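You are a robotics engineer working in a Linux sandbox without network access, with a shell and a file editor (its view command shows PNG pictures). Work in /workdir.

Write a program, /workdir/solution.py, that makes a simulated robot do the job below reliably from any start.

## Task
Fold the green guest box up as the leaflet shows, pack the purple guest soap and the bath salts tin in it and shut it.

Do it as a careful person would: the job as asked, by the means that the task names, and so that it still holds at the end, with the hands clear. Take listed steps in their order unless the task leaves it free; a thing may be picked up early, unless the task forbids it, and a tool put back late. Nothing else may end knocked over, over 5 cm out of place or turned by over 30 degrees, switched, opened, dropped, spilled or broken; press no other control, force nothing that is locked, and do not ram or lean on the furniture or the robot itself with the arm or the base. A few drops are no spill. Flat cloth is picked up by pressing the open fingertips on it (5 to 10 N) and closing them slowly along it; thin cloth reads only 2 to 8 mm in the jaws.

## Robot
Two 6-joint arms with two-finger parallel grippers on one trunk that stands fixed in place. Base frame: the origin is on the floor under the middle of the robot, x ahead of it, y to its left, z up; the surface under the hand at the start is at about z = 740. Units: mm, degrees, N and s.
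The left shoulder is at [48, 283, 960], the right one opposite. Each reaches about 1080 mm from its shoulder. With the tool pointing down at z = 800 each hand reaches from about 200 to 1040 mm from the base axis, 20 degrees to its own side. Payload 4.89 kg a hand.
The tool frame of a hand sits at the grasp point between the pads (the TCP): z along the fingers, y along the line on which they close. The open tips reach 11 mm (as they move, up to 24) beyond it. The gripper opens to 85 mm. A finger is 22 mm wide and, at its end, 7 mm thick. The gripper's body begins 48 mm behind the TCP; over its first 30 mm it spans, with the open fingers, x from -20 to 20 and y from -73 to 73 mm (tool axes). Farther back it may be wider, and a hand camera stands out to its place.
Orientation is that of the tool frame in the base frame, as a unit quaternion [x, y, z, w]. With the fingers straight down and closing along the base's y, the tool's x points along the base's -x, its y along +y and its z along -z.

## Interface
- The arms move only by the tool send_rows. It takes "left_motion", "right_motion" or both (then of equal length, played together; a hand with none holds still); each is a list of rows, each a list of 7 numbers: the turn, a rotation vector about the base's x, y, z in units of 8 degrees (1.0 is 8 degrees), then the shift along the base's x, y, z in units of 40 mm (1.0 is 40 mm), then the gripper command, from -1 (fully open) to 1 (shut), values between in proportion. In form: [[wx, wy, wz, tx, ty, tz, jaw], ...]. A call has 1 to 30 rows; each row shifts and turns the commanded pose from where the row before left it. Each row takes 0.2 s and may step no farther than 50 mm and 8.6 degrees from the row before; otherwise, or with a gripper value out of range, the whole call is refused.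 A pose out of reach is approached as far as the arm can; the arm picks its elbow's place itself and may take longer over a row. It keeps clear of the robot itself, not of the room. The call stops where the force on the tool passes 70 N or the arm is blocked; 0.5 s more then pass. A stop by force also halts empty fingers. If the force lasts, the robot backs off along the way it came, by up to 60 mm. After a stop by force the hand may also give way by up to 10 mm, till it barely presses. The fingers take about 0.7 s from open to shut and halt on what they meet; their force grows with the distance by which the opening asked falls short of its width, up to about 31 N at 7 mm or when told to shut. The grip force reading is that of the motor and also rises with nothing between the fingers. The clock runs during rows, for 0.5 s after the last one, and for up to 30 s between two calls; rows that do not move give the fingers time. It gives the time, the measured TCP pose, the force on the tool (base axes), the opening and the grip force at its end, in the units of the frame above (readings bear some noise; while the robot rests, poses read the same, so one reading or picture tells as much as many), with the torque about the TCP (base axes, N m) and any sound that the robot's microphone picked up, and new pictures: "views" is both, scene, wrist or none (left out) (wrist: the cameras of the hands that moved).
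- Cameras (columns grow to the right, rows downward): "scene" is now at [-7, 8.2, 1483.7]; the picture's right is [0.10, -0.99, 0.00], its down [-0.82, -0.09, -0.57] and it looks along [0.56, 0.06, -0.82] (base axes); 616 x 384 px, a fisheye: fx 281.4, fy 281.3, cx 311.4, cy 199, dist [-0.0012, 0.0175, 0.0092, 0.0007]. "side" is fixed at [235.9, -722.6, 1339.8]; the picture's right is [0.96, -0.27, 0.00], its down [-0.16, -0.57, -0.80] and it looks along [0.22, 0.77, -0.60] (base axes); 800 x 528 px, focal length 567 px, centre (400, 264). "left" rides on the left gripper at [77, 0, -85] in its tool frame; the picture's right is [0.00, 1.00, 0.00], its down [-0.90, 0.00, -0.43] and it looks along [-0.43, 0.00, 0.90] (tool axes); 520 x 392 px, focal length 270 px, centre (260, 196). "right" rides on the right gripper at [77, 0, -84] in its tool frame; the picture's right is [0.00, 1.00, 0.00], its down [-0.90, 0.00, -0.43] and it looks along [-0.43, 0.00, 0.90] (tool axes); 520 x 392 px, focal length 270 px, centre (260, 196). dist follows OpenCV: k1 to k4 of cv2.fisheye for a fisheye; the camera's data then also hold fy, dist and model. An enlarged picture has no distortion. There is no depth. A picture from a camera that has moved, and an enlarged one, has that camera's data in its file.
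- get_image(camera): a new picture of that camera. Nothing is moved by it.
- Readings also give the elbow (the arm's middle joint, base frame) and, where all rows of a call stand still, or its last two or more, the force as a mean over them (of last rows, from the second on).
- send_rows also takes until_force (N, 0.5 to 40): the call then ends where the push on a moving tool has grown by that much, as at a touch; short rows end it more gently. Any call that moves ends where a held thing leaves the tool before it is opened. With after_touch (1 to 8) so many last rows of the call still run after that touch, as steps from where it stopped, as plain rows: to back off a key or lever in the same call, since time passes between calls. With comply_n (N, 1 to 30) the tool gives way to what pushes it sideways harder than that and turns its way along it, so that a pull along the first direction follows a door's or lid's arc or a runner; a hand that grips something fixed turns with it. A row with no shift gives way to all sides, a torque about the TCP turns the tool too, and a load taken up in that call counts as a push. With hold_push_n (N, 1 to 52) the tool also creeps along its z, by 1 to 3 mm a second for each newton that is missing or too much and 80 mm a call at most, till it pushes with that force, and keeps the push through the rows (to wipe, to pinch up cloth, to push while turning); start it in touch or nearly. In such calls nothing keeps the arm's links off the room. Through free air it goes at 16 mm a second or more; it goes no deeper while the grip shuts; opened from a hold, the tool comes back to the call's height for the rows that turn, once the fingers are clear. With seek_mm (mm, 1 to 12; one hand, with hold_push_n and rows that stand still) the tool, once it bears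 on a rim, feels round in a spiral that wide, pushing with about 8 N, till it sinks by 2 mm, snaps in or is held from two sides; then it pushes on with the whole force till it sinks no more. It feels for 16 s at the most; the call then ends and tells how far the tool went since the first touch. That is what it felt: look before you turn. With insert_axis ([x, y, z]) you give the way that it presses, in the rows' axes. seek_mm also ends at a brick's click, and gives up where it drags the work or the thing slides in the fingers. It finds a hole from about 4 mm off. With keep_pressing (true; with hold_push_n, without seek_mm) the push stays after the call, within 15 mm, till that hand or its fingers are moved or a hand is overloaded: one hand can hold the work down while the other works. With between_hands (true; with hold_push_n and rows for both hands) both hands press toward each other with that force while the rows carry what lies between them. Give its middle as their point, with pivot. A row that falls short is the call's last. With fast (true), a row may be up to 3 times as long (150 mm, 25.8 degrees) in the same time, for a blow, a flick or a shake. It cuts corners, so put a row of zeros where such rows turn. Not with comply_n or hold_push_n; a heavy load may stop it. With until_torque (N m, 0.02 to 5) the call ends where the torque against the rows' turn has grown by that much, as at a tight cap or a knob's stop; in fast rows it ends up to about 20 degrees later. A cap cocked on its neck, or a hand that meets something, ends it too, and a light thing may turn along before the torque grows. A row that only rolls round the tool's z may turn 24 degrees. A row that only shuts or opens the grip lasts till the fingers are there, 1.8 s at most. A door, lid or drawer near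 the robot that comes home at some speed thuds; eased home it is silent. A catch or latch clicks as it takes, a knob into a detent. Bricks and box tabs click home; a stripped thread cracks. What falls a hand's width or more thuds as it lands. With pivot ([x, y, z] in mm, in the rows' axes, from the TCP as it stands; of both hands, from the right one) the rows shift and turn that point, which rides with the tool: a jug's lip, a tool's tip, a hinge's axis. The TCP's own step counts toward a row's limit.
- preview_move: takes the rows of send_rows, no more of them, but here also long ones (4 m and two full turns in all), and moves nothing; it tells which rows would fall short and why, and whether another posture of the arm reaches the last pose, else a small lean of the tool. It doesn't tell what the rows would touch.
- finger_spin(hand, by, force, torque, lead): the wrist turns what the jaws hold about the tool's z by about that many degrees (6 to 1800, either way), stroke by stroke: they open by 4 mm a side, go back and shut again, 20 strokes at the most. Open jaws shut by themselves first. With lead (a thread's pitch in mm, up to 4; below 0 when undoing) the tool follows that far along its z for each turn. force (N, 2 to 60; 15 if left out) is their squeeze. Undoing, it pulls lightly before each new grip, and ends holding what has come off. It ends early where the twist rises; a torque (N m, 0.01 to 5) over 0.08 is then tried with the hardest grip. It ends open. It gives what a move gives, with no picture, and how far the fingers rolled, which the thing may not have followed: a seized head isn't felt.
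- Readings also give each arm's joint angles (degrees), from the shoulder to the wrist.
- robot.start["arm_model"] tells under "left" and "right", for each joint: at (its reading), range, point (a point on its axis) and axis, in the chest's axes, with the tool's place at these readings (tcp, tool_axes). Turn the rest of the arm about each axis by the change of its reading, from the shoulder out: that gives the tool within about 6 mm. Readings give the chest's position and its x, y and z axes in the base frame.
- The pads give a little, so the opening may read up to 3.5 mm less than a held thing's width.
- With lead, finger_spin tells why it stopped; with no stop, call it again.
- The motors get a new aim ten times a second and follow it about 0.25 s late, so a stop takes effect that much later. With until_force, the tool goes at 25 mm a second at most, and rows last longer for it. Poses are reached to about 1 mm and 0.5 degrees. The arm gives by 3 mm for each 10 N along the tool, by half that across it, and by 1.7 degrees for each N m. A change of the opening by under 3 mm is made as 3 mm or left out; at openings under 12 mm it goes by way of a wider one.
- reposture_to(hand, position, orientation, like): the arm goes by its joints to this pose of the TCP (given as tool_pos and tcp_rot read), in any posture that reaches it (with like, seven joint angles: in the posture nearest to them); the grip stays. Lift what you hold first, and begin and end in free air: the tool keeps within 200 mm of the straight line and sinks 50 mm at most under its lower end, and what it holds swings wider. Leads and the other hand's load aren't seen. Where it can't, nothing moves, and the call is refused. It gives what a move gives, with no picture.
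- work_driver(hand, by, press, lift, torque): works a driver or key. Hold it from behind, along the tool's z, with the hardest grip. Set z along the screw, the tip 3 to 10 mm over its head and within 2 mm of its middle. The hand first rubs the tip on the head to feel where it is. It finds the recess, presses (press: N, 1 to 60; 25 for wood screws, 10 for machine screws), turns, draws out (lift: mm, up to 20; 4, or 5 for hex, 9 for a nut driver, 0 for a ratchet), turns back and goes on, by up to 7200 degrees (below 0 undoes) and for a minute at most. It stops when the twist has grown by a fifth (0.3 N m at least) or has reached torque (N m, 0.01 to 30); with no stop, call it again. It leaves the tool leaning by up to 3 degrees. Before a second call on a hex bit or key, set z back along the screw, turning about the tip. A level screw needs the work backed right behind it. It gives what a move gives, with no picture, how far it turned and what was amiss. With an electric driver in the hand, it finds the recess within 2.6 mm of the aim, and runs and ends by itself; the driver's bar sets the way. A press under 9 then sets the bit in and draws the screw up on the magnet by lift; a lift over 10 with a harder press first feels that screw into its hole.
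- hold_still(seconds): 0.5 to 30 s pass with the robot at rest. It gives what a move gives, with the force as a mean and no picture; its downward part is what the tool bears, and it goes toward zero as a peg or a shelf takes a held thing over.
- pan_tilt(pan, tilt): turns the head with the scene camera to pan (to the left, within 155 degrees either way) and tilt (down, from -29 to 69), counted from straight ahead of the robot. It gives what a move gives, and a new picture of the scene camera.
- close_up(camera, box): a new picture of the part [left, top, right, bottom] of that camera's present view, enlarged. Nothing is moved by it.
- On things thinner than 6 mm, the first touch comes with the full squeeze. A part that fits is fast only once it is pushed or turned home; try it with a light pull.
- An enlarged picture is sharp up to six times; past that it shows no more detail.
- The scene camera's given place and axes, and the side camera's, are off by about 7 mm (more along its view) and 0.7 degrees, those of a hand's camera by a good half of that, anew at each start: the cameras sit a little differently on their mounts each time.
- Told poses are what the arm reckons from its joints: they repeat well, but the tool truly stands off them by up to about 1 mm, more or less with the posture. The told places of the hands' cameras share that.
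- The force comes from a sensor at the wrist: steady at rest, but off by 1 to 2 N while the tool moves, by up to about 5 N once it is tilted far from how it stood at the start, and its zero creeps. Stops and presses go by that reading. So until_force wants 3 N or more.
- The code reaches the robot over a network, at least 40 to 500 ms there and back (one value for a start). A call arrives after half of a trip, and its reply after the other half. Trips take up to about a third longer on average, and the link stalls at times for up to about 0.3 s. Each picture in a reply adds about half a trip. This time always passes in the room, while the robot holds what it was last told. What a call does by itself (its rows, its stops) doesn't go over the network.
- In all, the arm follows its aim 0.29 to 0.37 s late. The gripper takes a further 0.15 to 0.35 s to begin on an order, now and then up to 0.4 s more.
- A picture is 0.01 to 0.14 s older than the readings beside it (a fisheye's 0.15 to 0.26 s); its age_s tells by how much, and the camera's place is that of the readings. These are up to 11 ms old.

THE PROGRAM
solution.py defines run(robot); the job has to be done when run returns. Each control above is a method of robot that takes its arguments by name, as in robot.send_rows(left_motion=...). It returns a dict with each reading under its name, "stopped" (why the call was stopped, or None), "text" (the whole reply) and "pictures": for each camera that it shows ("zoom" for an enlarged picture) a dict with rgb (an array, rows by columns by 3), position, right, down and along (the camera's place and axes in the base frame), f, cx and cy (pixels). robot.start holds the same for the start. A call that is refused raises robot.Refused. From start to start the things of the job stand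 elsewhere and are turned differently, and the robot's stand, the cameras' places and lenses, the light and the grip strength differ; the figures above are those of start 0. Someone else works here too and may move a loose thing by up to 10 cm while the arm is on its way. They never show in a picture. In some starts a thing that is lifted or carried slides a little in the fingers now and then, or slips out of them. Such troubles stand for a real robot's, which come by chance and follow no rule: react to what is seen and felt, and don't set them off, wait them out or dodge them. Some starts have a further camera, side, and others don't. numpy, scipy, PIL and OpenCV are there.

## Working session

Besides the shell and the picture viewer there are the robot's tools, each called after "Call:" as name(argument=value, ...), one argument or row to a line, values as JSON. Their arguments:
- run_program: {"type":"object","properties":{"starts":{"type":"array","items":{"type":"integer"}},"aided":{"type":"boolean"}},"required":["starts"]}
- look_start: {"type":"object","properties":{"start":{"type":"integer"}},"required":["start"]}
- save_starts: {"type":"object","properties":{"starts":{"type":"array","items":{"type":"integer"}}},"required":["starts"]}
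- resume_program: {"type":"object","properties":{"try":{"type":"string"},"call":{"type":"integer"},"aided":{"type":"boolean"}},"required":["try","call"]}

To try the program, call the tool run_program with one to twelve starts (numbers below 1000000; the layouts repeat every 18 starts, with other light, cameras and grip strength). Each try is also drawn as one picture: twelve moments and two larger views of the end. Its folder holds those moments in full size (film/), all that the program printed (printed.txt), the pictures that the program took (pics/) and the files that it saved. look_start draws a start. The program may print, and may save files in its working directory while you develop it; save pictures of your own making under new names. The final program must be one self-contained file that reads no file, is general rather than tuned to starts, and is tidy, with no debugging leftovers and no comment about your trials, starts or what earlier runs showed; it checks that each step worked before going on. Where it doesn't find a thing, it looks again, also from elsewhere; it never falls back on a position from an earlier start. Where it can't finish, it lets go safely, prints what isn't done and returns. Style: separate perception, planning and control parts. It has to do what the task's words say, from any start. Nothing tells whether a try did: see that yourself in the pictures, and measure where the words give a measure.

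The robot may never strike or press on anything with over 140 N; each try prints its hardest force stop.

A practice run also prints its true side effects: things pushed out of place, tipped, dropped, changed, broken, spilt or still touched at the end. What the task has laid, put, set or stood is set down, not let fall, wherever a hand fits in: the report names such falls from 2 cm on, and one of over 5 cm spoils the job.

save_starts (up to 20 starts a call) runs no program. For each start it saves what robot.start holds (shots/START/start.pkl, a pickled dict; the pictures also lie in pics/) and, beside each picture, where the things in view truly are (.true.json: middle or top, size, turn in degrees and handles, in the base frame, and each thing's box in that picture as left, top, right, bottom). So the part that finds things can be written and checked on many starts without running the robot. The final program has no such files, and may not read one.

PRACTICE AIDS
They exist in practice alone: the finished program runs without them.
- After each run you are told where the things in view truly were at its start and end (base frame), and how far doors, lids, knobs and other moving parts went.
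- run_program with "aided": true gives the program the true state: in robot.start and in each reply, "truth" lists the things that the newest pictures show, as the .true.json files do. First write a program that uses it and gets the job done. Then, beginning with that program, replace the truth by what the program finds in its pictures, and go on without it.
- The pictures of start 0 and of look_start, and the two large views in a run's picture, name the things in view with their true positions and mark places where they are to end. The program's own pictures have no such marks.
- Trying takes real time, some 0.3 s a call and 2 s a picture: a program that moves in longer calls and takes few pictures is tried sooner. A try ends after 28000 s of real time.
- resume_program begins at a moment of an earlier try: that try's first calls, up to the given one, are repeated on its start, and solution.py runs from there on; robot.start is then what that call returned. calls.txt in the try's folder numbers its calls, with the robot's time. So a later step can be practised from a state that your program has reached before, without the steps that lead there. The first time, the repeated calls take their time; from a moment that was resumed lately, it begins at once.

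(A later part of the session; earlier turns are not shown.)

Call:
run_program(
  starts=[106,107,108,109,110,111],
  aided=false,
)

```text
start 106: the program ran to its end; ended at 477 s after 248 calls; force stops 0; side effects: none; picture: runs/053_start106/film.png
truly, at the start (base frame, mm): green guest box middle [343.0, -212.0, 741.0], turned -163.0 degrees; purple guest soap middle [472.0, 207.0, 754.0], turned -155.0 degrees; green guest box inside top [344.0, -213.0, 742.0], turned -163.0 degrees; bath salts tin middle [508.0, 118.0, 754.0], turned -166.0 degrees; guest box leaflet middle [696.0, -199.0, 873.0], turned -96.0 degrees; red soap tray middle [490.0, 162.0, 745.0], turned -158.0 degrees; green guest box left lid wing middle [489.0, -353.0, 741.0], turned to 0.0 degrees (shut 90.0, open 0.0); green guest box left back ear middle [472.0, -265.0, 741.0], turned to 0.0 degrees (shut 90.0, open 0.0); green guest box left side middle [447.0, -180.0, 741.0], turned to -0.0 degrees (shut 90.0, open 0.0); green guest box lid middle [395.0, -379.0, 741.0], turned to -0.0 degrees (shut 90.0, open 0.0); green guest box lid flap middle [419.0, -457.0, 741.0], turned to -0.0 degrees (shut 90.0, open 0.0); green guest box back wall middle [370.0, -297.0, 741.0], turned to -0.0 degrees (shut 90.0, open 0.0)
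truly, at the end (base frame, mm): green guest box middle [355.0, -55.0, 741.0], turned -158.0 degrees; purple guest soap middle [329.0, -68.0, 751.0], turned -159.0 degrees; green guest box inside top [355.0, -57.0, 742.0], turned -158.0 degrees; bath salts tin middle [394.0, -42.0, 752.0], turned -167.0 degrees; red soap tray middle [490.0, 162.0, 745.0], turned -158.0 degrees; green guest box left front ear middle [380.0, 19.0, 767.0], turned to 89.6 degrees (shut 90.0, open 0.0); green guest box wall top middle [332.0, 0.0, 795.0], turned to 89.9 degrees (shut 90.0, open 0.0); green guest box front wall middle [331.0, 2.0, 768.0], turned to 89.5 degrees (shut 90.0, open 0.0); green guest box inner wall middle [333.0, -2.0, 768.0], turned to 89.4 degrees (shut 90.0, open 0.0); green guest box lid flap middle [335.0, -6.0, 771.0], turned to 87.1 degrees (shut 90.0, open 0.0); green guest box left side middle [429.0, -25.0, 768.0], turned to 91.3 degrees (shut 90.0, open 0.0); green guest box left lid wing middle [426.0, -30.0, 774.0], turned to 95.1 degrees (shut 90.0, open 0.0)
truly, parts that move: green guest box left lid wing turns from 90 (shut) to 0 (open) degrees: 0 at the start, 0 to 95.6 on the way, 95.1 at the end; green guest box left back ear turns from 90 (shut) to 0 (open) degrees: 0 at the start, -0.1 to 170.8 on the way, 90 at the end; green guest box left side turns from 90 (shut) to 0 (open) degrees: -0 at the start, -0 to 91.6 on the way, 91.3 at the end; green guest box lid turns from 90 (shut) to 0 (open) degrees: -0 at the start, -0.2 to 92.8 on the way, 92.8 at the end; green guest box lid flap turns from 90 (shut) to 0 (open) degrees: -0 at the start, -0 to 108.8 on the way, 87.1 at the end; green guest box back wall turns from 90 (shut) to 0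 (open) degrees: -0 at the start, -0.1 to 87.8 on the way, 87.8 at the end; green guest box right lid wing turns from 90 (shut) to 0 (open) degrees: 0 at the start, 0 to 95.5 on the way, 95 at the end; green guest box right back ear turns from 90 (shut) to 0 (open) degrees: 0 at the start, -0.1 to 105.1 on the way, 90 at the end
The box is folded, packed and shut.

start 107: the program ran to its end; ended at 476 s after 218 calls; force stops 0; side effects: none; picture: runs/053_start107/film.png
truly, at the start (base frame, mm): green guest box middle [413.0, -187.0, 741.0], turned -166.0 degrees; purple guest soap middle [422.0, 101.0, 754.0], turned 68.0 degrees; green guest box inside top [413.0, -188.0, 742.0], turned -166.0 degrees; bath salts tin middle [335.0, 141.0, 754.0], turned 57.0 degrees; guest box leaflet middle [727.0, -165.0, 873.0], turned -81.0 degrees; green guest box left lid wing middle [550.0, -336.0, 741.0], turned to 0.0 degrees (shut 90.0, open 0.0); green guest box left back ear middle [538.0, -247.0, 741.0], turned to 0.0 degrees (shut 90.0, open 0.0); red soap tray middle [379.0, 121.0, 745.0], turned 65.0 degrees; green guest box left side middle [518.0, -161.0, 741.0], turned to -0.0 degrees (shut 90.0, open 0.0); green guest box lid middle [454.0, -357.0, 741.0], turned to -0.0 degrees (shut 90.0, open 0.0); green guest box lid flap middle [473.0, -436.0, 741.0], turned to -0.0 degrees (shut 90.0, open 0.0); green guest box back wall middle [434.0, -273.0, 741.0], turned to -0.0 degrees (shut 90.0, open 0.0); green guest box left front ear middle [496.0, -75.0, 741.0], turned to -0.0 degrees (shut 90.0, open 0.0); green guest box inner wall middle [378.0, -43.0, 741.0], turned to -0.0 degrees (shut 90.0, open 0.0); green guest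 box right lid wing middle [360.0, -383.0, 741.0], turned to 0.0 degrees (shut 90.0, open 0.0); green guest box wall top middle [384.0, -72.0, 741.0], turned to -0.0 degrees (shut 90.0, open 0.0)
truly, at the end (base frame, mm): green guest box middle [451.0, -227.0, 741.0], turned -170.0 degrees; purple guest soap middle [423.0, -236.0, 751.0], turned 10.0 degrees; green guest box inside top [451.0, -228.0, 742.0], turned -170.0 degrees; bath salts tin middle [491.0, -225.0, 752.0], turned 56.0 degrees; green guest box right back ear middle [410.0, -295.0, 767.0], turned to 89.7 degrees (shut 90.0, open 0.0); red soap tray middle [379.0, 121.0, 745.0], turned 65.0 degrees; green guest box back wall middle [462.0, -289.0, 768.0], turned to 87.9 degrees (shut 90.0, open 0.0); green guest box left back ear middle [512.0, -278.0, 767.0], turned to 89.8 degrees (shut 90.0, open 0.0); green guest box lid middle [452.0, -233.0, 793.0], turned to 93.8 degrees (shut 90.0, open 0.0); green guest box right lid wing middle [377.0, -243.0, 773.0], turned to 94.6 degrees (shut 90.0, open 0.0); green guest box right side middle [372.0, -241.0, 768.0], turned to 91.3 degrees (shut 90.0, open 0.0); green guest box left lid wing middle [526.0, -218.0, 773.0], turned to 94.8 degrees (shut 90.0, open 0.0); green guest box left side middle [530.0, -214.0, 768.0], turned to 91.3 degrees (shut 90.0, open 0.0); green guest box wall top middle [441.0, -168.0, 795.0], turned to 90.4 degrees (shut 90.0, open 0.0); green guest box lid flap middle [442.0, -174.0, 769.0], turned to 86.1 degrees (shut 90.0, open 0.0); green guest box right front ear middle [391.0, -177.0, 767.0], turned to 89.6 degrees (shut 90.0, open 0.0)
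truly, parts that move: green guest box left lid wing turns from 90 (shut) to 0 (open) degrees: 0 at the start, 0 to 95.5 on the way, 94.8 at the end; green guest box left back ear turns from 90 (shut) to 0 (open) degrees: 0 at the start, -0.3 to 106.4 on the way, 89.8 at the end; green guest box left side turns from 90 (shut) to 0 (open) degrees: -0 at the start, -0 to 91.6 on the way, 91.3 at the end; green guest box lid turns from 90 (shut) to 0 (open) degrees: -0 at the start, -0.3 to 93.8 on the way, 93.8 at the end; green guest box lid flap turns from 90 (shut) to 0 (open) degrees: -0 at the start, -0 to 103.1 on the way, 86.1 at the end; green guest box back wall turns from 90 (shut) to 0 (open) degrees: -0 at the start, -0 to 87.9 on the way, 87.9 at the end; green guest box left front ear turns from 90 (shut) to 0 (open) degrees: -0 at the start, -0.3 to 90 on the way, 89.6 at the end; green guest box inner wall turns from 90 (shut) to 0 (open) degrees: -0 at the start, -0 to 130.3 on the way, 88.8 at the end
The box is folded, packed and shut.

start 108: the program ran to its end; ended at 445 s after 223 calls; force stops 0; side effects: none; picture: runs/053_start108/film.png
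truly, at the start (base frame, mm): green guest box middle [439.0, -79.0, 741.0], turned 179.0 degrees; purple guest soap middle [494.0, 216.0, 754.0], turned 87.0 degrees; green guest box inside top [439.0, -80.0, 742.0], turned 179.0 degrees; bath salts tin middle [398.0, 226.0, 754.0], turned 76.0 degrees; guest box leaflet middle [719.0, -43.0, 873.0], turned -76.0 degrees; green guest box left back ear middle [545.0, -170.0, 741.0], turned to 0.0 degrees (shut 90.0, open 0.0); green guest box left side middle [547.0, -82.0, 741.0], turned to -0.0 degrees (shut 90.0, open 0.0); green guest box left lid wing middle [533.0, -259.0, 741.0], turned to 0.0 degrees (shut 90.0, open 0.0); green guest box back wall middle [437.0, -168.0, 741.0], turned to -0.0 degrees (shut 90.0, open 0.0); green guest box left front ear middle [549.0, 7.0, 741.0], turned to -0.0 degrees (shut 90.0, open 0.0); green guest box lid middle [435.0, -254.0, 741.0], turned to -0.0 degrees (shut 90.0, open 0.0); red soap tray middle [446.0, 221.0, 745.0], turned 84.0 degrees; green guest box front wall middle [442.0, 10.0, 741.0], turned to -0.0 degrees (shut 90.0, open 0.0); green guest box lid flap middle [433.0, -335.0, 741.0], turned to -0.0 degrees (shut 90.0, open 0.0); green guest box wall top middle [442.0, 39.0, 741.0], turned to -0.0 degrees (shut 90.0, open 0.0); green guest box right back ear middle [330.0, -165.0, 741.0], turned to 0.0 degrees (shut 90.0, open 0.0)
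truly, at the end (base frame, mm): green guest box middle [453.0, -137.0, 741.0], turned -170.0 degrees; purple guest soap middle [426.0, -146.0, 751.0], turned 10.0 degrees; green guest box inside top [453.0, -139.0, 742.0], turned -170.0 degrees; bath salts tin middle [492.0, -135.0, 752.0], turned 77.0 degrees; red soap tray middle [446.0, 221.0, 745.0], turned 84.0 degrees; green guest box right back ear middle [413.0, -205.0, 767.0], turned to 90.0 degrees (shut 90.0, open 0.0); green guest box back wall middle [464.0, -200.0, 768.0], turned to 87.8 degrees (shut 90.0, open 0.0); green guest box left back ear middle [514.0, -187.0, 767.0], turned to 89.9 degrees (shut 90.0, open 0.0)
truly, parts that move: green guest box left back ear turns from 90 (shut) to 0 (open) degrees: 0 at the start, -0.1 to 101.4 on the way, 89.9 at the end; green guest box left side turns from 90 (shut) to 0 (open) degrees: -0 at the start, -0 to 91.6 on the way, 91.3 at the end; green guest box left lid wing turns from 90 (shut) to 0 (open) degrees: 0 at the start, 0 to 95.5 on the way, 94.7 at the end; green guest box back wall turns from 90 (shut) to 0 (open) degrees: -0 at the start, -0 to 87.8 on the way, 87.8 at the end; green guest box left front ear turns from 90 (shut) to 0 (open) degrees: -0 at the start, -0.1 to 90.1 on the way, 89.6 at the end; green guest box lid turns from 90 (shut) to 0 (open) degrees: -0 at the start, -0.2 to 93 on the way, 93 at the end; green guest box front wall turns from 90 (shut) to 0 (open) degrees: -0 at the start, -0 to 90.6 on the way, 89.5 at the end; green guest box lid flap turns from 90 (shut) to 0 (open) degrees: -0 at the start, -0 to 108.2 on the way, 86.9 at the end
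The box is folded, packed and shut.

start 109: the program ran to its end; ended at 600 s after 291 calls; force stops 0; side effects: none; picture: runs/053_start109/film.png
truly, at the start (base frame, mm): green guest box middle [392.0, -129.0, 741.0], turned -177.0 degrees; purple guest soap middle [333.0, 145.0, 754.0], turned 6.0 degrees; green guest box inside top [392.0, -131.0, 742.0], turned -177.0 degrees; bath salts tin middle [328.0, 241.0, 754.0], turned -5.0 degrees; guest box leaflet middle [656.0, -218.0, 873.0], turned -89.0 degrees; green guest box left lid wing middle [499.0, -302.0, 741.0], turned to 0.0 degrees (shut 90.0, open 0.0); green guest box left front ear middle [495.0, -35.0, 741.0], turned to -0.0 degrees (shut 90.0, open 0.0); red soap tray middle [331.0, 193.0, 745.0], turned 3.0 degrees; green guest box left back ear middle [504.0, -212.0, 741.0], turned to 0.0 degrees (shut 90.0, open 0.0); green guest box inner wall middle [384.0, 18.0, 741.0], turned to -0.0 degrees (shut 90.0, open 0.0); green guest box lid flap middle [405.0, -385.0, 741.0], turned to -0.0 degrees (shut 90.0, open 0.0); green guest box wall top middle [385.0, -11.0, 741.0], turned to -0.0 degrees (shut 90.0, open 0.0); green guest box lid middle [401.0, -304.0, 741.0], turned to -0.0 degrees (shut 90.0, open 0.0); green guest box left side middle [500.0, -124.0, 741.0], turned to -0.0 degrees (shut 90.0, open 0.0); green guest box front wall middle [387.0, -40.0, 741.0], turned to -0.0 degrees (shut 90.0, open 0.0); green guest box back wall middle [396.0, -218.0, 741.0], turned to -0.0 degrees (shut 90.0, open 0.0)
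truly, at the end (base frame, mm): green guest box middle [429.0, -32.0, 741.0], turned 175.0 degrees; purple guest soap middle [401.0, -32.0, 751.0], turned -5.0 degrees; green guest box inside top [429.0, -33.0, 742.0], turned 175.0 degrees; bath salts tin middle [469.0, -38.0, 752.0], turned -6.0 degrees; red soap tray middle [331.0, 193.0, 745.0], turned 3.0 degrees; green guest box wall top middle [434.0, 28.0, 795.0], turned to 88.3 degrees (shut 90.0, open 0.0); green guest box front wall middle [434.0, 31.0, 768.0], turned to 89.5 degrees (shut 90.0, open 0.0); green guest box right front ear middle [383.0, 32.0, 767.0], turned to 89.6 degrees (shut 90.0, open 0.0); green guest box inner wall middle [434.0, 25.0, 769.0], turned to 90.9 degrees (shut 90.0, open 0.0); green guest box lid flap middle [434.0, 22.0, 770.0], turned to 86.5 degrees (shut 90.0, open 0.0); green guest box left front ear middle [485.0, 24.0, 767.0], turned to 89.6 degrees (shut 90.0, open 0.0); guest box leaflet middle [656.0, -218.0, 873.0], turned -89.0 degrees; green guest box lid middle [429.0, -37.0, 794.0], turned to 93.4 degrees (shut 90.0, open 0.0); green guest box right lid wing middle [354.0, -28.0, 773.0], turned to 94.8 degrees (shut 90.0, open 0.0); green guest box right side middle [349.0, -25.0, 768.0], turned to 91.3 degrees (shut 90.0, open 0.0)
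truly, parts that move: green guest box left lid wing turns from 90 (shut) to 0 (open) degrees: 0 at the start, 0 to 95.5 on the way, 94.8 at the end; green guest box left front ear turns from 90 (shut) to 0 (open) degrees: -0 at the start, -0.2 to 165.7 on the way, 89.6 at the end; green guest box left back ear turns from 90 (shut) to 0 (open) degrees: 0 at the start, -0.2 to 171.2 on the way, 89.9 at the end; green guest box inner wall turns from 90 (shut) to 0 (open) degrees: -0 at the start, -0 to 134 on the way, 90.9 at the end; green guest box lid flap turns from 90 (shut) to 0 (open) degrees: -0 at the start, -0 to 103.1 on the way, 86.5 at the end; green guest box wall top turns from 90 (shut) to 0 (open) degrees: -0 at the start, -0 to 89.7 on the way, 88.3 at the end; green guest box lid turns from 90 (shut) to 0 (open) degrees: -0 at the start, -0.3 to 93.4 on the way, 93.4 at the end; green guest box left side turns from 90 (shut) to 0 (open) degrees: -0 at the start, -0 to 91.6 on the way, 90.5 at the end
The box is folded, packed and shut.

start 110: the program ran to its end; ended at 468 s after 229 calls; force stops 0; side effects: none; picture: runs/053_start110/film.png
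truly, at the start (base frame, mm): green guest box middle [343.0, -29.0, 741.0], turned 174.0 degrees; purple guest soap middle [310.0, 232.0, 754.0], turned -38.0 degrees; green guest box inside top [343.0, -30.0, 742.0], turned 174.0 degrees; bath salts tin middle [372.0, 305.0, 754.0], turned -49.0 degrees; guest box leaflet middle [655.0, -159.0, 873.0], turned -90.0 degrees; green guest box left side middle [451.0, -40.0, 741.0], turned to -0.0 degrees (shut 90.0, open 0.0); green guest box left back ear middle [441.0, -128.0, 741.0], turned to 0.0 degrees (shut 90.0, open 0.0); green guest box left front ear middle [460.0, 49.0, 741.0], turned to -0.0 degrees (shut 90.0, open 0.0); green guest box left lid wing middle [422.0, -216.0, 741.0], turned to 0.0 degrees (shut 90.0, open 0.0); red soap tray middle [341.0, 269.0, 745.0], turned -41.0 degrees; green guest box back wall middle [334.0, -117.0, 741.0], turned to -0.0 degrees (shut 90.0, open 0.0); green guest box front wall middle [353.0, 60.0, 741.0], turned to -0.0 degrees (shut 90.0, open 0.0); green guest box wall top middle [356.0, 89.0, 741.0], turned to -0.0 degrees (shut 90.0, open 0.0); green guest box inner wall middle [359.0, 118.0, 741.0], turned to -0.0 degrees (shut 90.0, open 0.0); green guest box lid middle [325.0, -202.0, 741.0], turned to -0.0 degrees (shut 90.0, open 0.0)
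truly, at the end (base frame, mm): green guest box middle [362.0, 21.0, 741.0], turned -175.0 degrees; purple guest soap middle [335.0, 18.0, 751.0], turned 5.0 degrees; green guest box inside top [362.0, 20.0, 742.0], turned -175.0 degrees; bath salts tin middle [402.0, 24.0, 752.0], turned -49.0 degrees; red soap tray middle [341.0, 269.0, 745.0], turned -41.0 degrees; green guest box wall top middle [357.0, 81.0, 795.0], turned to 91.7 degrees (shut 90.0, open 0.0); green guest box left front ear middle [407.0, 85.0, 767.0], turned to 89.6 degrees (shut 90.0, open 0.0); green guest box front wall middle [356.0, 83.0, 768.0], turned to 89.5 degrees (shut 90.0, open 0.0); green guest box inner wall middle [357.0, 78.0, 768.0], turned to 87.5 degrees (shut 90.0, open 0.0); green guest box lid flap middle [357.0, 75.0, 769.0], turned to 86.2 degrees (shut 90.0, open 0.0); green guest box right front ear middle [306.0, 77.0, 767.0], turned to 89.6 degrees (shut 90.0, open 0.0); green guest box left lid wing middle [437.0, 25.0, 773.0], turned to 94.9 degrees (shut 90.0, open 0.0); green guest box left side middle [442.0, 28.0, 768.0], turned to 91.3 degrees (shut 90.0, open 0.0); green guest box lid middle [362.0, 16.0, 793.0], turned to 93.7 degrees (shut 90.0, open 0.0); green guest box right lid wing middle [286.0, 12.0, 773.0], turned to 94.9 degrees (shut 90.0, open 0.0); green guest box right side middle [281.0, 15.0, 768.0], turned to 91.3 degrees (shut 90.0, open 0.0)
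truly, parts that move: green guest box left side turns from 90 (shut) to 0 (open) degrees: -0 at the start, -0 to 91.6 on the way, 91.3 at the end; green guest box left back ear turns from 90 (shut) to 0 (open) degrees: 0 at the start, -0.9 to 103.7 on the way, 89.9 at the end; green guest box left front ear turns from 90 (shut) to 0 (open) degrees: -0 at the start, -0.9 to 161.6 on the way, 89.6 at the end; green guest box left lid wing turns from 90 (shut) to 0 (open) degrees: 0 at the start, 0 to 95.6 on the way, 94.9 at the end; green guest box back wall turns from 90 (shut) to 0 (open) degrees: -0 at the start, -0.1 to 87.9 on the way, 87.9 at the end; green guest box front wall turns from 90 (shut) to 0 (open) degrees: -0 at the start, -0 to 90.5 on the way, 89.5 at the end; green guest box wall top turns from 90 (shut) to 0 (open) degrees: -0 at the start, -0 to 93 on the way, 91.7 at the end; green guest box inner wall turns from 90 (shut) to 0 (open) degrees: -0 at the start, -0 to 132.6 on the way, 87.5 at the end
The box is folded, packed and shut.

start 111: the program ran to its end; ended at 435 s after 203 calls; force stops 0; side effects: none; picture: runs/053_start111/film.png
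truly, at the start (base frame, mm): green guest box middle [394.0, -115.0, 741.0], turned -153.0 degrees; purple guest soap middle [441.0, 224.0, 754.0], turned 47.0 degrees; green guest box inside top [394.0, -117.0, 742.0], turned -153.0 degrees; bath salts tin middle [374.0, 293.0, 754.0], turned 36.0 degrees; guest box leaflet middle [745.0, -129.0, 873.0], turned -95.0 degrees; green guest box left lid wing middle [561.0, -230.0, 741.0], turned to 0.0 degrees (shut 90.0, open 0.0); green guest box left back ear middle [530.0, -146.0, 741.0], turned to 0.0 degrees (shut 90.0, open 0.0); green guest box lid middle [473.0, -271.0, 741.0], turned to -0.0 degrees (shut 90.0, open 0.0); green guest box lid flap middle [509.0, -344.0, 741.0], turned to -0.0 degrees (shut 90.0, open 0.0); green guest box back wall middle [434.0, -195.0, 741.0], turned to -0.0 degrees (shut 90.0, open 0.0); green guest box left side middle [490.0, -67.0, 741.0], turned to -0.0 degrees (shut 90.0, open 0.0); red soap tray middle [407.0, 258.0, 745.0], turned 44.0 degrees; green guest box right lid wing middle [387.0, -318.0, 741.0], turned to 0.0 degrees (shut 90.0, open 0.0); green guest box left front ear middle [450.0, 13.0, 741.0], turned to -0.0 degrees (shut 90.0, open 0.0); green guest box right back ear middle [338.0, -243.0, 741.0], turned to 0.0 degrees (shut 90.0, open 0.0); green guest box front wall middle [353.0, -36.0, 741.0], turned to -0.0 degrees (shut 90.0, open 0.0)
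truly, at the end (base frame, mm): green guest box middle [393.0, -121.0, 741.0], turned -151.0 degrees; purple guest soap middle [369.0, -137.0, 751.0], turned 29.0 degrees; green guest box inside top [394.0, -122.0, 742.0], turned -151.0 degrees; bath salts tin middle [430.0, -105.0, 752.0], turned 36.0 degrees; red soap tray middle [407.0, 258.0, 745.0], turned 44.0 degrees; green guest box right back ear middle [378.0, -199.0, 767.0], turned to 90.0 degrees (shut 90.0, open 0.0); green guest box back wall middle [424.0, -176.0, 768.0], turned to 87.9 degrees (shut 90.0, open 0.0)
truly, parts that move: green guest box left lid wing turns from 90 (shut) to 0 (open) degrees: 0 at the start, 0 to 95.5 on the way, 95.2 at the end; green guest box left back ear turns from 90 (shut) to 0 (open) degrees: 0 at the start, -0.3 to 171.8 on the way, 90.1 at the end; green guest box lid turns from 90 (shut) to 0 (open) degrees: -0 at the start, -0.2 to 93.5 on the way, 93.5 at the end; green guest box lid flap turns from 90 (shut) to 0 (open) degrees: -0 at the start, -0 to 105.6 on the way, 86.4 at the end; green guest box back wall turns from 90 (shut) to 0 (open) degrees: -0 at the start, -0 to 87.9 on the way, 87.9 at the end; green guest box left side turns from 90 (shut) to 0 (open) degrees: -0 at the start, -0 to 91.8 on the way, 91.3 at the end; green guest box right lid wing turns from 90 (shut) to 0 (open) degrees: 0 at the start, 0 to 95.5 on the way, 95 at the end; green guest box left front ear turns from 90 (shut) to 0 (open) degrees: -0 at the start, -0.3 to 161 on the way, 89.6 at the end
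The box is folded, packed and shut.
```

```bash
cd /workdir; cmp solution.py backup/solution_053.py && echo same
cat > dev/ends.py <<'EOF'
"""ends.py PREFIX : the last right-hand picture of each try -> dev/a.png"""
import sys,glob
from PIL import Image, ImageDraw
runs=[r for p in sys.argv[1:] for r in sorted(glob.glob(f'/workdir/runs/{p}_start*'))]
o=Image.new('RGB',(416*3,314*((len(runs)+2)//3)))
for i,r in enumerate(runs):
    p=sorted(glob.glob(r+'/pics/*_right.png'))[-1]; im=Image.open(p).convert('RGB').resize((416,314),Image.LANCZOS); ImageDraw.Draw(im).text((4,4),r.split('/')[-1],fill=(255,0,0)); o.paste(im,(416*(i%3),314*(i//3)))
o.save('/workdir/dev/a.png')
EOF
python3 dev/ends.py 053
```

```text
same
```

View /workdir/dev/a.png

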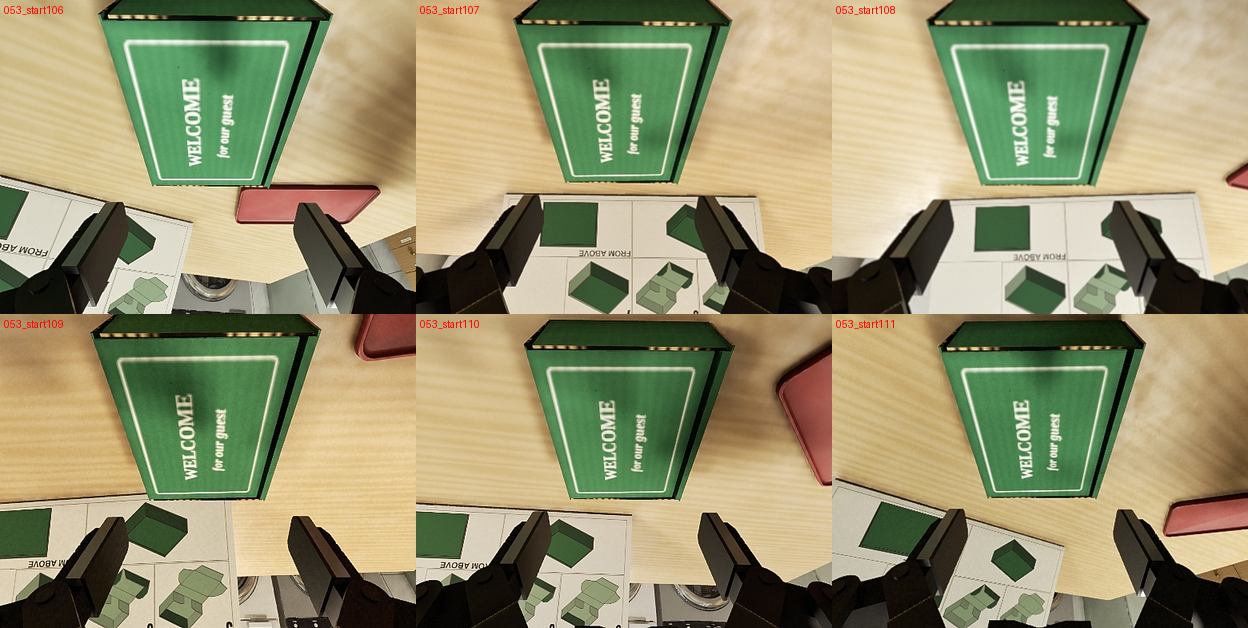

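Call:
run_program(
  starts=[112,113,114,115,116,117],
  aided=false,
)

```text
start 112: the program ran to its end; ended at 551 s after 223 calls; force stops 0; side effects: none; picture: runs/054_start112/film.png
truly, at the start (base frame, mm): green guest box middle [408.0, -194.0, 741.0], turned 153.0 degrees; purple guest soap middle [421.0, 201.0, 754.0], turned 149.0 degrees; green guest box inside top [407.0, -196.0, 742.0], turned 153.0 degrees; bath salts tin middle [368.0, 121.0, 754.0], turned 138.0 degrees; green guest box left side middle [504.0, -244.0, 741.0], turned to -0.0 degrees (shut 90.0, open 0.0); guest box leaflet middle [719.0, -134.0, 873.0], turned -72.0 degrees; red soap tray middle [394.0, 161.0, 745.0], turned 146.0 degrees; green guest box left back ear middle [463.0, -322.0, 741.0], turned to 0.0 degrees (shut 90.0, open 0.0); green guest box inner wall middle [475.0, -63.0, 741.0], turned to -0.0 degrees (shut 90.0, open 0.0); green guest box left front ear middle [544.0, -164.0, 741.0], turned to -0.0 degrees (shut 90.0, open 0.0); green guest box back wall middle [367.0, -274.0, 741.0], turned to -0.0 degrees (shut 90.0, open 0.0); green guest box wall top middle [461.0, -89.0, 741.0], turned to -0.0 degrees (shut 90.0, open 0.0); green guest box left lid wing middle [414.0, -397.0, 741.0], turned to 0.0 degrees (shut 90.0, open 0.0); green guest box front wall middle [448.0, -115.0, 741.0], turned to -0.0 degrees (shut 90.0, open 0.0); green guest box lid middle [328.0, -350.0, 741.0], turned to -0.0 degrees (shut 90.0, open 0.0); green guest box right side middle [311.0, -145.0, 741.0], turned to -0.0 degrees (shut 90.0, open 0.0)
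truly, at the end (base frame, mm): green guest box middle [442.0, -195.0, 741.0], turned -167.0 degrees; purple guest soap middle [415.0, -204.0, 751.0], turned -167.0 degrees; green guest box inside top [442.0, -196.0, 742.0], turned -167.0 degrees; bath salts tin middle [482.0, -190.0, 752.0], turned 138.0 degrees; red soap tray middle [394.0, 161.0, 745.0], turned 146.0 degrees; green guest box right back ear middle [405.0, -265.0, 767.0], turned to 90.0 degrees (shut 90.0, open 0.0); green guest box back wall middle [456.0, -257.0, 768.0], turned to 87.8 degrees (shut 90.0, open 0.0); green guest box left back ear middle [505.0, -242.0, 767.0], turned to 89.9 degrees (shut 90.0, open 0.0); green guest box lid middle [443.0, -201.0, 794.0], turned to 93.3 degrees (shut 90.0, open 0.0); green guest box right lid wing middle [368.0, -215.0, 774.0], turned to 94.9 degrees (shut 90.0, open 0.0); green guest box right side middle [363.0, -213.0, 768.0], turned to 91.2 degrees (shut 90.0, open 0.0); green guest box left lid wing middle [516.0, -181.0, 774.0], turned to 94.9 degrees (shut 90.0, open 0.0); green guest box left side middle [520.0, -177.0, 768.0], turned to 91.3 degrees (shut 90.0, open 0.0)
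truly, parts that move: green guest box left side turns from 90 (shut) to 0 (open) degrees: -0 at the start, -0 to 91.6 on the way, 91.3 at the end; green guest box left back ear turns from 90 (shut) to 0 (open) degrees: 0 at the start, -0.1 to 106.8 on the way, 89.9 at the end; green guest box inner wall turns from 90 (shut) to 0 (open) degrees: -0 at the start, -0 to 133.3 on the way, 92 at the end; green guest box left front ear turns from 90 (shut) to 0 (open) degrees: -0 at the start, -0.1 to 90.5 on the way, 89.6 at the end; green guest box back wall turns from 90 (shut) to 0 (open) degrees: -0 at the start, -0 to 87.8 on the way, 87.8 at the end; green guest box wall top turns from 90 (shut) to 0 (open) degrees: -0 at the start, -1.1 to 88.8 on the way, 87.2 at the end; green guest box left lid wing turns from 90 (shut) to 0 (open) degrees: 0 at the start, 0 to 95.5 on the way, 94.9 at the end; green guest box front wall turns from 90 (shut) to 0 (open) degrees: -0 at the start, -0 to 90.6 on the way, 89.5 at the end
The box is folded, packed and shut.

start 113: the program ran to its end; ended at 526 s after 248 calls; force stops 0; side effects: none; picture: runs/054_start113/film.png
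truly, at the start (base frame, mm): green guest box middle [400.0, -186.0, 741.0], turned -173.0 degrees; purple guest soap middle [447.0, 165.0, 754.0], turned -144.0 degrees; green guest box inside top [400.0, -187.0, 742.0], turned -173.0 degrees; bath salts tin middle [499.0, 84.0, 754.0], turned -155.0 degrees; red soap tray middle [473.0, 124.0, 745.0], turned -147.0 degrees; guest box leaflet middle [712.0, -228.0, 873.0], turned -88.0 degrees; green guest box left front ear middle [497.0, -85.0, 741.0], turned to -0.0 degrees (shut 90.0, open 0.0); green guest box inner wall middle [383.0, -40.0, 741.0], turned to -0.0 degrees (shut 90.0, open 0.0); green guest box wall top middle [386.0, -69.0, 741.0], turned to -0.0 degrees (shut 90.0, open 0.0); green guest box front wall middle [390.0, -98.0, 741.0], turned to -0.0 degrees (shut 90.0, open 0.0); green guest box left lid wing middle [518.0, -352.0, 741.0], turned to 0.0 degrees (shut 90.0, open 0.0); green guest box left side middle [508.0, -174.0, 741.0], turned to -0.0 degrees (shut 90.0, open 0.0); green guest box left back ear middle [517.0, -262.0, 741.0], turned to 0.0 degrees (shut 90.0, open 0.0); green guest box lid middle [420.0, -360.0, 741.0], turned to -0.0 degrees (shut 90.0, open 0.0); green guest box lid flap middle [430.0, -441.0, 741.0], turned to -0.0 degrees (shut 90.0, open 0.0); green guest box right front ear middle [283.0, -110.0, 741.0], turned to -0.0 degrees (shut 90.0, open 0.0)
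truly, at the end (base frame, mm): green guest box middle [477.0, -88.0, 741.0], turned 169.0 degrees; purple guest soap middle [449.0, -86.0, 751.0], turned 168.0 degrees; green guest box inside top [477.0, -90.0, 742.0], turned 169.0 degrees; bath salts tin middle [515.0, -100.0, 752.0], turned -156.0 degrees; red soap tray middle [473.0, 124.0, 745.0], turned -147.0 degrees; green guest box wall top middle [489.0, -29.0, 795.0], turned to 86.6 degrees (shut 90.0, open 0.0); green guest box right front ear middle [438.0, -19.0, 768.0], turned to 89.6 degrees (shut 90.0, open 0.0); green guest box front wall middle [489.0, -27.0, 768.0], turned to 89.5 degrees (shut 90.0, open 0.0); green guest box inner wall middle [488.0, -32.0, 769.0], turned to 92.6 degrees (shut 90.0, open 0.0)
truly, parts that move: green guest box left front ear turns from 90 (shut) to 0 (open) degrees: -0 at the start, -0.2 to 162.6 on the way, 89.6 at the end; green guest box inner wall turns from 90 (shut) to 0 (open) degrees: -0 at the start, -0 to 133.9 on the way, 92.6 at the end; green guest box wall top turns from 90 (shut) to 0 (open) degrees: -0 at the start, -1.2 to 88.2 on the way, 86.6 at the end; green guest box front wall turns from 90 (shut) to 0 (open) degrees: -0 at the start, -0 to 90.6 on the way, 89.5 at the end; green guest box left lid wing turns from 90 (shut) to 0 (open) degrees: 0 at the start, 0 to 95.5 on the way, 94.9 at the end; green guest box left side turns from 90 (shut) to 0 (open) degrees: -0 at the start, -0 to 91.6 on the way, 91.3 at the end; green guest box left back ear turns from 90 (shut) to 0 (open) degrees: 0 at the start, -0.2 to 107.2 on the way, 90 at the end; green guest box lid turns from 90 (shut) to 0 (open) degrees: -0 at the start, -0.2 to 92.4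 on the way, 92.4 at the end
The box is folded, packed and shut.

start 114: the program ran to its end; ended at 587 s after 324 calls; force stops 0; side effects: none; picture: runs/054_start114/film.png
truly, at the start (base frame, mm): green guest box middle [362.0, -219.0, 741.0], turned -161.0 degrees; purple guest soap middle [310.0, 84.0, 754.0], turned -90.0 degrees; green guest box inside top [363.0, -220.0, 742.0], turned -161.0 degrees; bath salts tin middle [405.0, 80.0, 754.0], turned -101.0 degrees; guest box leaflet middle [677.0, -287.0, 873.0], turned -105.0 degrees; green guest box left lid wing middle [513.0, -355.0, 741.0], turned to 0.0 degrees (shut 90.0, open 0.0); green guest box left back ear middle [493.0, -268.0, 741.0], turned to 0.0 degrees (shut 90.0, open 0.0); green guest box lid flap middle [446.0, -461.0, 741.0], turned to -0.0 degrees (shut 90.0, open 0.0); green guest box lid middle [419.0, -384.0, 741.0], turned to -0.0 degrees (shut 90.0, open 0.0); green guest box left front ear middle [435.0, -100.0, 741.0], turned to -0.0 degrees (shut 90.0, open 0.0); red soap tray middle [357.0, 82.0, 745.0], turned -93.0 degrees; green guest box back wall middle [391.0, -303.0, 741.0], turned to -0.0 degrees (shut 90.0, open 0.0); green guest box left side middle [464.0, -184.0, 741.0], turned to -0.0 degrees (shut 90.0, open 0.0); green guest box right lid wing middle [328.0, -419.0, 741.0], turned to 0.0 degrees (shut 90.0, open 0.0); green guest box inner wall middle [314.0, -80.0, 741.0], turned to -0.0 degrees (shut 90.0, open 0.0); green guest box wall top middle [323.0, -107.0, 741.0], turned to -0.0 degrees (shut 90.0, open 0.0)
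truly, at the end (base frame, mm): green guest box middle [398.0, -82.0, 741.0], turned -180.0 degrees; purple guest soap middle [368.0, -85.0, 751.0], turned -179.0 degrees; green guest box inside top [398.0, -83.0, 742.0], turned -180.0 degrees; bath salts tin middle [439.0, -84.0, 752.0], turned -103.0 degrees; red soap tray middle [357.0, 82.0, 745.0], turned -93.0 degrees; guest box leaflet middle [677.0, -287.0, 873.0], turned -105.0 degrees; green guest box wall top middle [397.0, -22.0, 795.0], turned to 87.7 degrees (shut 90.0, open 0.0); green guest box front wall middle [397.0, -19.0, 768.0], turned to 89.5 degrees (shut 90.0, open 0.0); green guest box left front ear middle [449.0, -21.0, 767.0], turned to 89.6 degrees (shut 90.0, open 0.0); green guest box inner wall middle [397.0, -24.0, 769.0], turned to 91.5 degrees (shut 90.0, open 0.0); green guest box lid flap middle [398.0, -27.0, 768.0], turned to 88.4 degrees (shut 90.0, open 0.0); green guest box right front ear middle [345.0, -22.0, 768.0], turned to 89.6 degrees (shut 90.0, open 0.0)
truly, parts that move: green guest box left lid wing turns from 90 (shut) to 0 (open) degrees: 0 at the start, 0 to 95.5 on the way, 95 at the end; green guest box left back ear turns from 90 (shut) to 0 (open) degrees: 0 at the start, -0.1 to 103.5 on the way, 90.1 at the end; green guest box lid flap turns from 90 (shut) to 0 (open) degrees: -0 at the start, -0 to 107.1 on the way, 88.4 at the end; green guest box lid turns from 90 (shut) to 0 (open) degrees: -0 at the start, -0.2 to 91.8 on the way, 91.8 at the end; green guest box left front ear turns from 90 (shut) to 0 (open) degrees: -0 at the start, -0.1 to 90.1 on the way, 89.6 at the end; green guest box back wall turns from 90 (shut) to 0 (open) degrees: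 -0 at the start, -0.1 to 90 on the way, 90 at the end; green guest box left side turns from 90 (shut) to 0 (open) degrees: -0 at the start, -0 to 91.6 on the way, 91.3 at the end; green guest box right lid wing turns from 90 (shut) to 0 (open) degrees: 0 at the start, 0 to 95.5 on the way, 94.5 at the end
The box is folded, packed and shut.

start 115: the program ran to its end; ended at 495 s after 208 calls; force stops 0; side effects: none; picture: runs/054_start115/film.png
truly, at the start (base frame, mm): green guest box middle [440.0, -99.0, 741.0], turned -179.0 degrees; purple guest soap middle [511.0, 188.0, 754.0], turned 90.0 degrees; green guest box inside top [440.0, -100.0, 742.0], turned -179.0 degrees; bath salts tin middle [415.0, 193.0, 754.0], turned 79.0 degrees; guest box leaflet middle [785.0, -119.0, 873.0], turned -82.0 degrees; green guest box left back ear middle [550.0, -185.0, 741.0], turned to 0.0 degrees (shut 90.0, open 0.0); green guest box left lid wing middle [541.0, -274.0, 741.0], turned to 0.0 degrees (shut 90.0, open 0.0); red soap tray middle [463.0, 190.0, 745.0], turned 87.0 degrees; green guest box left side middle [548.0, -96.0, 741.0], turned to -0.0 degrees (shut 90.0, open 0.0); green guest box lid middle [444.0, -273.0, 741.0], turned to -0.0 degrees (shut 90.0, open 0.0); green guest box back wall middle [442.0, -188.0, 741.0], turned to -0.0 degrees (shut 90.0, open 0.0); green guest box lid flap middle [445.0, -355.0, 741.0], turned to -0.0 degrees (shut 90.0, open 0.0); green guest box left front ear middle [546.0, -7.0, 741.0], turned to -0.0 degrees (shut 90.0, open 0.0); green guest box inner wall middle [437.0, 49.0, 741.0], turned to -0.0 degrees (shut 90.0, open 0.0); green guest box wall top middle [437.0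, 20.0, 741.0], turned to -0.0 degrees (shut 90.0, open 0.0); green guest box right lid wing middle [346.0, -279.0, 741.0], turned to 0.0 degrees (shut 90.0, open 0.0)
truly, at the end (base frame, mm): green guest box middle [452.0, -102.0, 741.0], turned -170.0 degrees; purple guest soap middle [425.0, -110.0, 751.0], turned 10.0 degrees; green guest box inside top [452.0, -103.0, 742.0], turned -170.0 degrees; bath salts tin middle [492.0, -100.0, 752.0], turned 78.0 degrees; red soap tray middle [463.0, 190.0, 745.0], turned 87.0 degrees; green guest box wall top middle [442.0, -43.0, 795.0], turned to 86.6 degrees (shut 90.0, open 0.0); green guest box right back ear middle [411.0, -170.0, 767.0], turned to 90.0 degrees (shut 90.0, open 0.0); green guest box back wall middle [462.0, -165.0, 768.0], turned to 87.8 degrees (shut 90.0, open 0.0)
truly, parts that move: green guest box left back ear turns from 90 (shut) to 0 (open) degrees: 0 at the start, -0.2 to 105.3 on the way, 90 at the end; green guest box left lid wing turns from 90 (shut) to 0 (open) degrees: 0 at the start, 0 to 95.5 on the way, 94.9 at the end; green guest box left side turns from 90 (shut) to 0 (open) degrees: -0 at the start, -0 to 91.6 on the way, 91.3 at the end; green guest box lid turns from 90 (shut) to 0 (open) degrees: -0 at the start, -0.1 to 92.8 on the way, 92.8 at the end; green guest box back wall turns from 90 (shut) to 0 (open) degrees: -0 at the start, -0 to 87.8 on the way, 87.8 at the end; green guest box lid flap turns from 90 (shut) to 0 (open) degrees: -0 at the start, -0 to 110.4 on the way, 87.1 at the end; green guest box left front ear turns from 90 (shut) to 0 (open) degrees: -0 at the start, -0.2 to 90.1 on the way, 89.6 at the end; green guest box inner wall turns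 from 90 (shut) to 0 (open) degrees: -0 at the start, -0 to 133.8 on the way, 92.6 at the end
The box is folded, packed and shut.

start 116: the program ran to its end; ended at 441 s after 223 calls; force stops 0; side effects: none; picture: runs/054_start116/film.png
truly, at the start (base frame, mm): green guest box middle [388.0, -210.0, 741.0], turned 171.0 degrees; purple guest soap middle [501.0, 129.0, 754.0], turned -49.0 degrees; green guest box inside top [388.0, -211.0, 742.0], turned 171.0 degrees; bath salts tin middle [577.0, 188.0, 754.0], turned -60.0 degrees; guest box leaflet middle [709.0, -241.0, 873.0], turned -94.0 degrees; green guest box left back ear middle [480.0, -314.0, 741.0], turned to 0.0 degrees (shut 90.0, open 0.0); green guest box left side middle [495.0, -227.0, 741.0], turned to -0.0 degrees (shut 90.0, open 0.0); red soap tray middle [539.0, 159.0, 745.0], turned -52.0 degrees; green guest box left lid wing middle [457.0, -401.0, 741.0], turned to 0.0 degrees (shut 90.0, open 0.0); green guest box left front ear middle [508.0, -139.0, 741.0], turned to -0.0 degrees (shut 90.0, open 0.0); green guest box back wall middle [374.0, -298.0, 741.0], turned to -0.0 degrees (shut 90.0, open 0.0); green guest box lid middle [361.0, -383.0, 741.0], turned to -0.0 degrees (shut 90.0, open 0.0); green guest box front wall middle [402.0, -122.0, 741.0], turned to -0.0 degrees (shut 90.0, open 0.0); green guest box wall top middle [406.0, -93.0, 741.0], turned to -0.0 degrees (shut 90.0, open 0.0); green guest box lid flap middle [348.0, -463.0, 741.0], turned to -0.0 degrees (shut 90.0, open 0.0); green guest box inner wall middle [411.0, -64.0, 741.0], turned to -0.0 degrees (shut 90.0, open 0.0)
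truly, at the end (base frame, mm): green guest box middle [370.0, -60.0, 741.0], turned -155.0 degrees; purple guest soap middle [345.0, -72.0, 751.0], turned 25.0 degrees; green guest box inside top [371.0, -61.0, 742.0], turned -155.0 degrees; bath salts tin middle [407.0, -45.0, 752.0], turned -55.0 degrees; red soap tray middle [539.0, 159.0, 745.0], turned -52.0 degrees; green guest box left front ear middle [390.0, 17.0, 767.0], turned to 89.6 degrees (shut 90.0, open 0.0); green guest box wall top middle [344.0, -5.0, 795.0], turned to 92.6 degrees (shut 90.0, open 0.0); green guest box front wall middle [343.0, -3.0, 768.0], turned to 89.5 degrees (shut 90.0, open 0.0); green guest box inner wall middle [345.0, -8.0, 768.0], turned to 86.7 degrees (shut 90.0, open 0.0); green guest box lid flap middle [347.0, -11.0, 769.0], turned to 86.4 degrees (shut 90.0, open 0.0); green guest box left side middle [443.0, -25.0, 768.0], turned to 91.3 degrees (shut 90.0, open 0.0); green guest box left lid wing middle [440.0, -29.0, 773.0], turned to 94.9 degrees (shut 90.0, open 0.0); guest box leaflet middle [709.0, -241.0, 873.0], turned -94.0 degrees
truly, parts that move: green guest box left back ear turns from 90 (shut) to 0 (open) degrees: 0 at the start, -0.3 to 104.6 on the way, 89.6 at the end; green guest box left side turns from 90 (shut) to 0 (open) degrees: -0 at the start, -0 to 91.6 on the way, 91.3 at the end; green guest box left lid wing turns from 90 (shut) to 0 (open) degrees: 0 at the start, 0 to 95.5 on the way, 94.9 at the end; green guest box left front ear turns from 90 (shut) to 0 (open) degrees: -0 at the start, -0.3 to 90.1 on the way, 89.6 at the end; green guest box back wall turns from 90 (shut) to 0 (open) degrees: -0 at the start, -0 to 87.8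 on the way, 87.8 at the end; green guest box lid turns from 90 (shut) to 0 (open) degrees: -0 at the start, -0.2 to 93.5 on the way, 93.5 at the end; green guest box front wall turns from 90 (shut) to 0 (open) degrees: -0 at the start, -0 to 90.5 on the way, 89.5 at the end; green guest box wall top turns from 90 (shut) to 0 (open) degrees: -0 at the start, -0 to 93.9 on the way, 92.6 at the end
The box is folded, packed and shut.

start 117: the program ran to its end; ended at 494 s after 223 calls; force stops 0; side effects: none; picture: runs/054_start117/film.png
truly, at the start (base frame, mm): green guest box middle [401.0, -24.0, 741.0], turned -172.0 degrees; purple guest soap middle [381.0, 232.0, 754.0], turned 99.0 degrees; green guest box inside top [401.0, -26.0, 742.0], turned -172.0 degrees; bath salts tin middle [286.0, 223.0, 754.0], turned 88.0 degrees; guest box leaflet middle [678.0, 3.0, 873.0], turned -89.0 degrees; green guest box left back ear middle [520.0, -97.0, 741.0], turned to 0.0 degrees (shut 90.0, open 0.0); green guest box left side middle [508.0, -9.0, 741.0], turned to -0.0 degrees (shut 90.0, open 0.0); green guest box left lid wing middle [523.0, -187.0, 741.0], turned to 0.0 degrees (shut 90.0, open 0.0); green guest box left front ear middle [495.0, 79.0, 741.0], turned to -0.0 degrees (shut 90.0, open 0.0); green guest box back wall middle [413.0, -113.0, 741.0], turned to -0.0 degrees (shut 90.0, open 0.0); green guest box lid middle [425.0, -197.0, 741.0], turned to -0.0 degrees (shut 90.0, open 0.0); green guest box front wall middle [388.0, 64.0, 741.0], turned to -0.0 degrees (shut 90.0, open 0.0); green guest box wall top middle [384.0, 93.0, 741.0], turned to -0.0 degrees (shut 90.0, open 0.0); green guest box inner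 wall middle [380.0, 122.0, 741.0], turned to -0.0 degrees (shut 90.0, open 0.0); green guest box lid flap middle [437.0, -278.0, 741.0], turned to -0.0 degrees (shut 90.0, open 0.0); green guest box right back ear middle [307.0, -127.0, 741.0], turned to 0.0 degrees (shut 90.0, open 0.0)
truly, at the end (base frame, mm): green guest box middle [378.0, -150.0, 741.0], turned -157.0 degrees; purple guest soap middle [355.0, -165.0, 751.0], turned 24.0 degrees; green guest box inside top [378.0, -151.0, 742.0], turned -157.0 degrees; bath salts tin middle [418.0, -137.0, 752.0], turned 87.0 degrees; red soap tray middle [334.0, 228.0, 745.0], turned 96.0 degrees; green guest box right back ear middle [354.0, -226.0, 767.0], turned to 89.6 degrees (shut 90.0, open 0.0); green guest box back wall middle [403.0, -208.0, 768.0], turned to 87.9 degrees (shut 90.0, open 0.0); green guest box left back ear middle [449.0, -185.0, 767.0], turned to 89.7 degrees (shut 90.0, open 0.0); green guest box lid middle [380.0, -155.0, 793.0], turned to 93.9 degrees (shut 90.0, open 0.0); green guest box right lid wing middle [309.0, -183.0, 773.0], turned to 94.7 degrees (shut 90.0, open 0.0)
truly, parts that move: green guest box left back ear turns from 90 (shut) to 0 (open) degrees: 0 at the start, -0.5 to 103.1 on the way, 89.7 at the end; green guest box left side turns from 90 (shut) to 0 (open) degrees: -0 at the start, -0 to 91.6 on the way, 91.3 at the end; green guest box left lid wing turns from 90 (shut) to 0 (open) degrees: 0 at the start, 0 to 95.5 on the way, 94.8 at the end; green guest box left front ear turns from 90 (shut) to 0 (open) degrees: -0 at the start, -0.5 to 162.5 on the way, 89.6 at the end; green guest box back wall turns from 90 (shut) to 0 (open) degrees: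 -0 at the start, -0 to 87.9 on the way, 87.9 at the end; green guest box lid turns from 90 (shut) to 0 (open) degrees: -0 at the start, -0.1 to 93.9 on the way, 93.9 at the end; green guest box front wall turns from 90 (shut) to 0 (open) degrees: -0 at the start, -0 to 90.6 on the way, 89.5 at the end; green guest box wall top turns from 90 (shut) to 0 (open) degrees: -0 at the start, -0 to 91 on the way, 89.9 at the end
The box is folded, packed and shut.
```

```bash
cd /workdir; cmp solution.py backup/solution_053.py && echo same
python3 dev/ends.py 054; for r in 053_start109 054_start114 054_start116; do echo $r; ls runs/$r/pics | grep png | sed 's/.png//; s/_right/R/; s/_left/L/; s/_scene/S/' | tr '\n' ' '; echo; done
```

```text
same
053_start109
000L 000R 000S 000_side 003S 005R 008R 010R 014L 017L 019L 022L 032L 034L 040R 049R 054L 064L 066L 072R 082R 087L 095L 098L 102R 105R 107R 111R 116R 120L 123L 126L 129L 134R 143R 145R 150L 157L 160L 167R 194L 197L 205L 207L 215L 217L 221R 230R 236R 246R 248R 250R 257R 262L 269L 271L 276R 280R 285L 287L 292L 298L 300L 302L 304L 309L 315L 316L 319L 323R 334R 
054_start114
000L 000R 000S 000_side 003S 005R 007R 010R 014L 016L 018L 021L 030L 033L 040L 042L 048R 057R 063R 073R 078L 087L 089L 099L 101L 106R 108R 111R 113R 118R 123L 125L 128L 130L 135R 142R 144R 148L 155L 159L 166R 189L 192L 199L 201L 210L 212L 216R 225R 230L 238L 240L 248L 250L 254R 262R 264R 266R 274R 278L 282R 287R 291L 293L 303L 305L 307L 313L 319L 320L 322L 324L 333L 335L 337L 342L 348L 349L 351L 356R 367R 
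054_start116
000L 000R 000S 000_side 003S 005R 007R 010R 014L 016L 019L 021L 026R 037R 043R 051R 056L 067L 070L 075R 078R 080R 083R 088R 093L 095L 098L 100L 103L 110L 113L 120R 142L 144L 150L 152L 156R 165R 171R 180R 182R 184R 191R 195L 200R 204R 209L 211L 216L 223L 224L 226L 228L 234L 240L 241L 243L 247R 259R 
```

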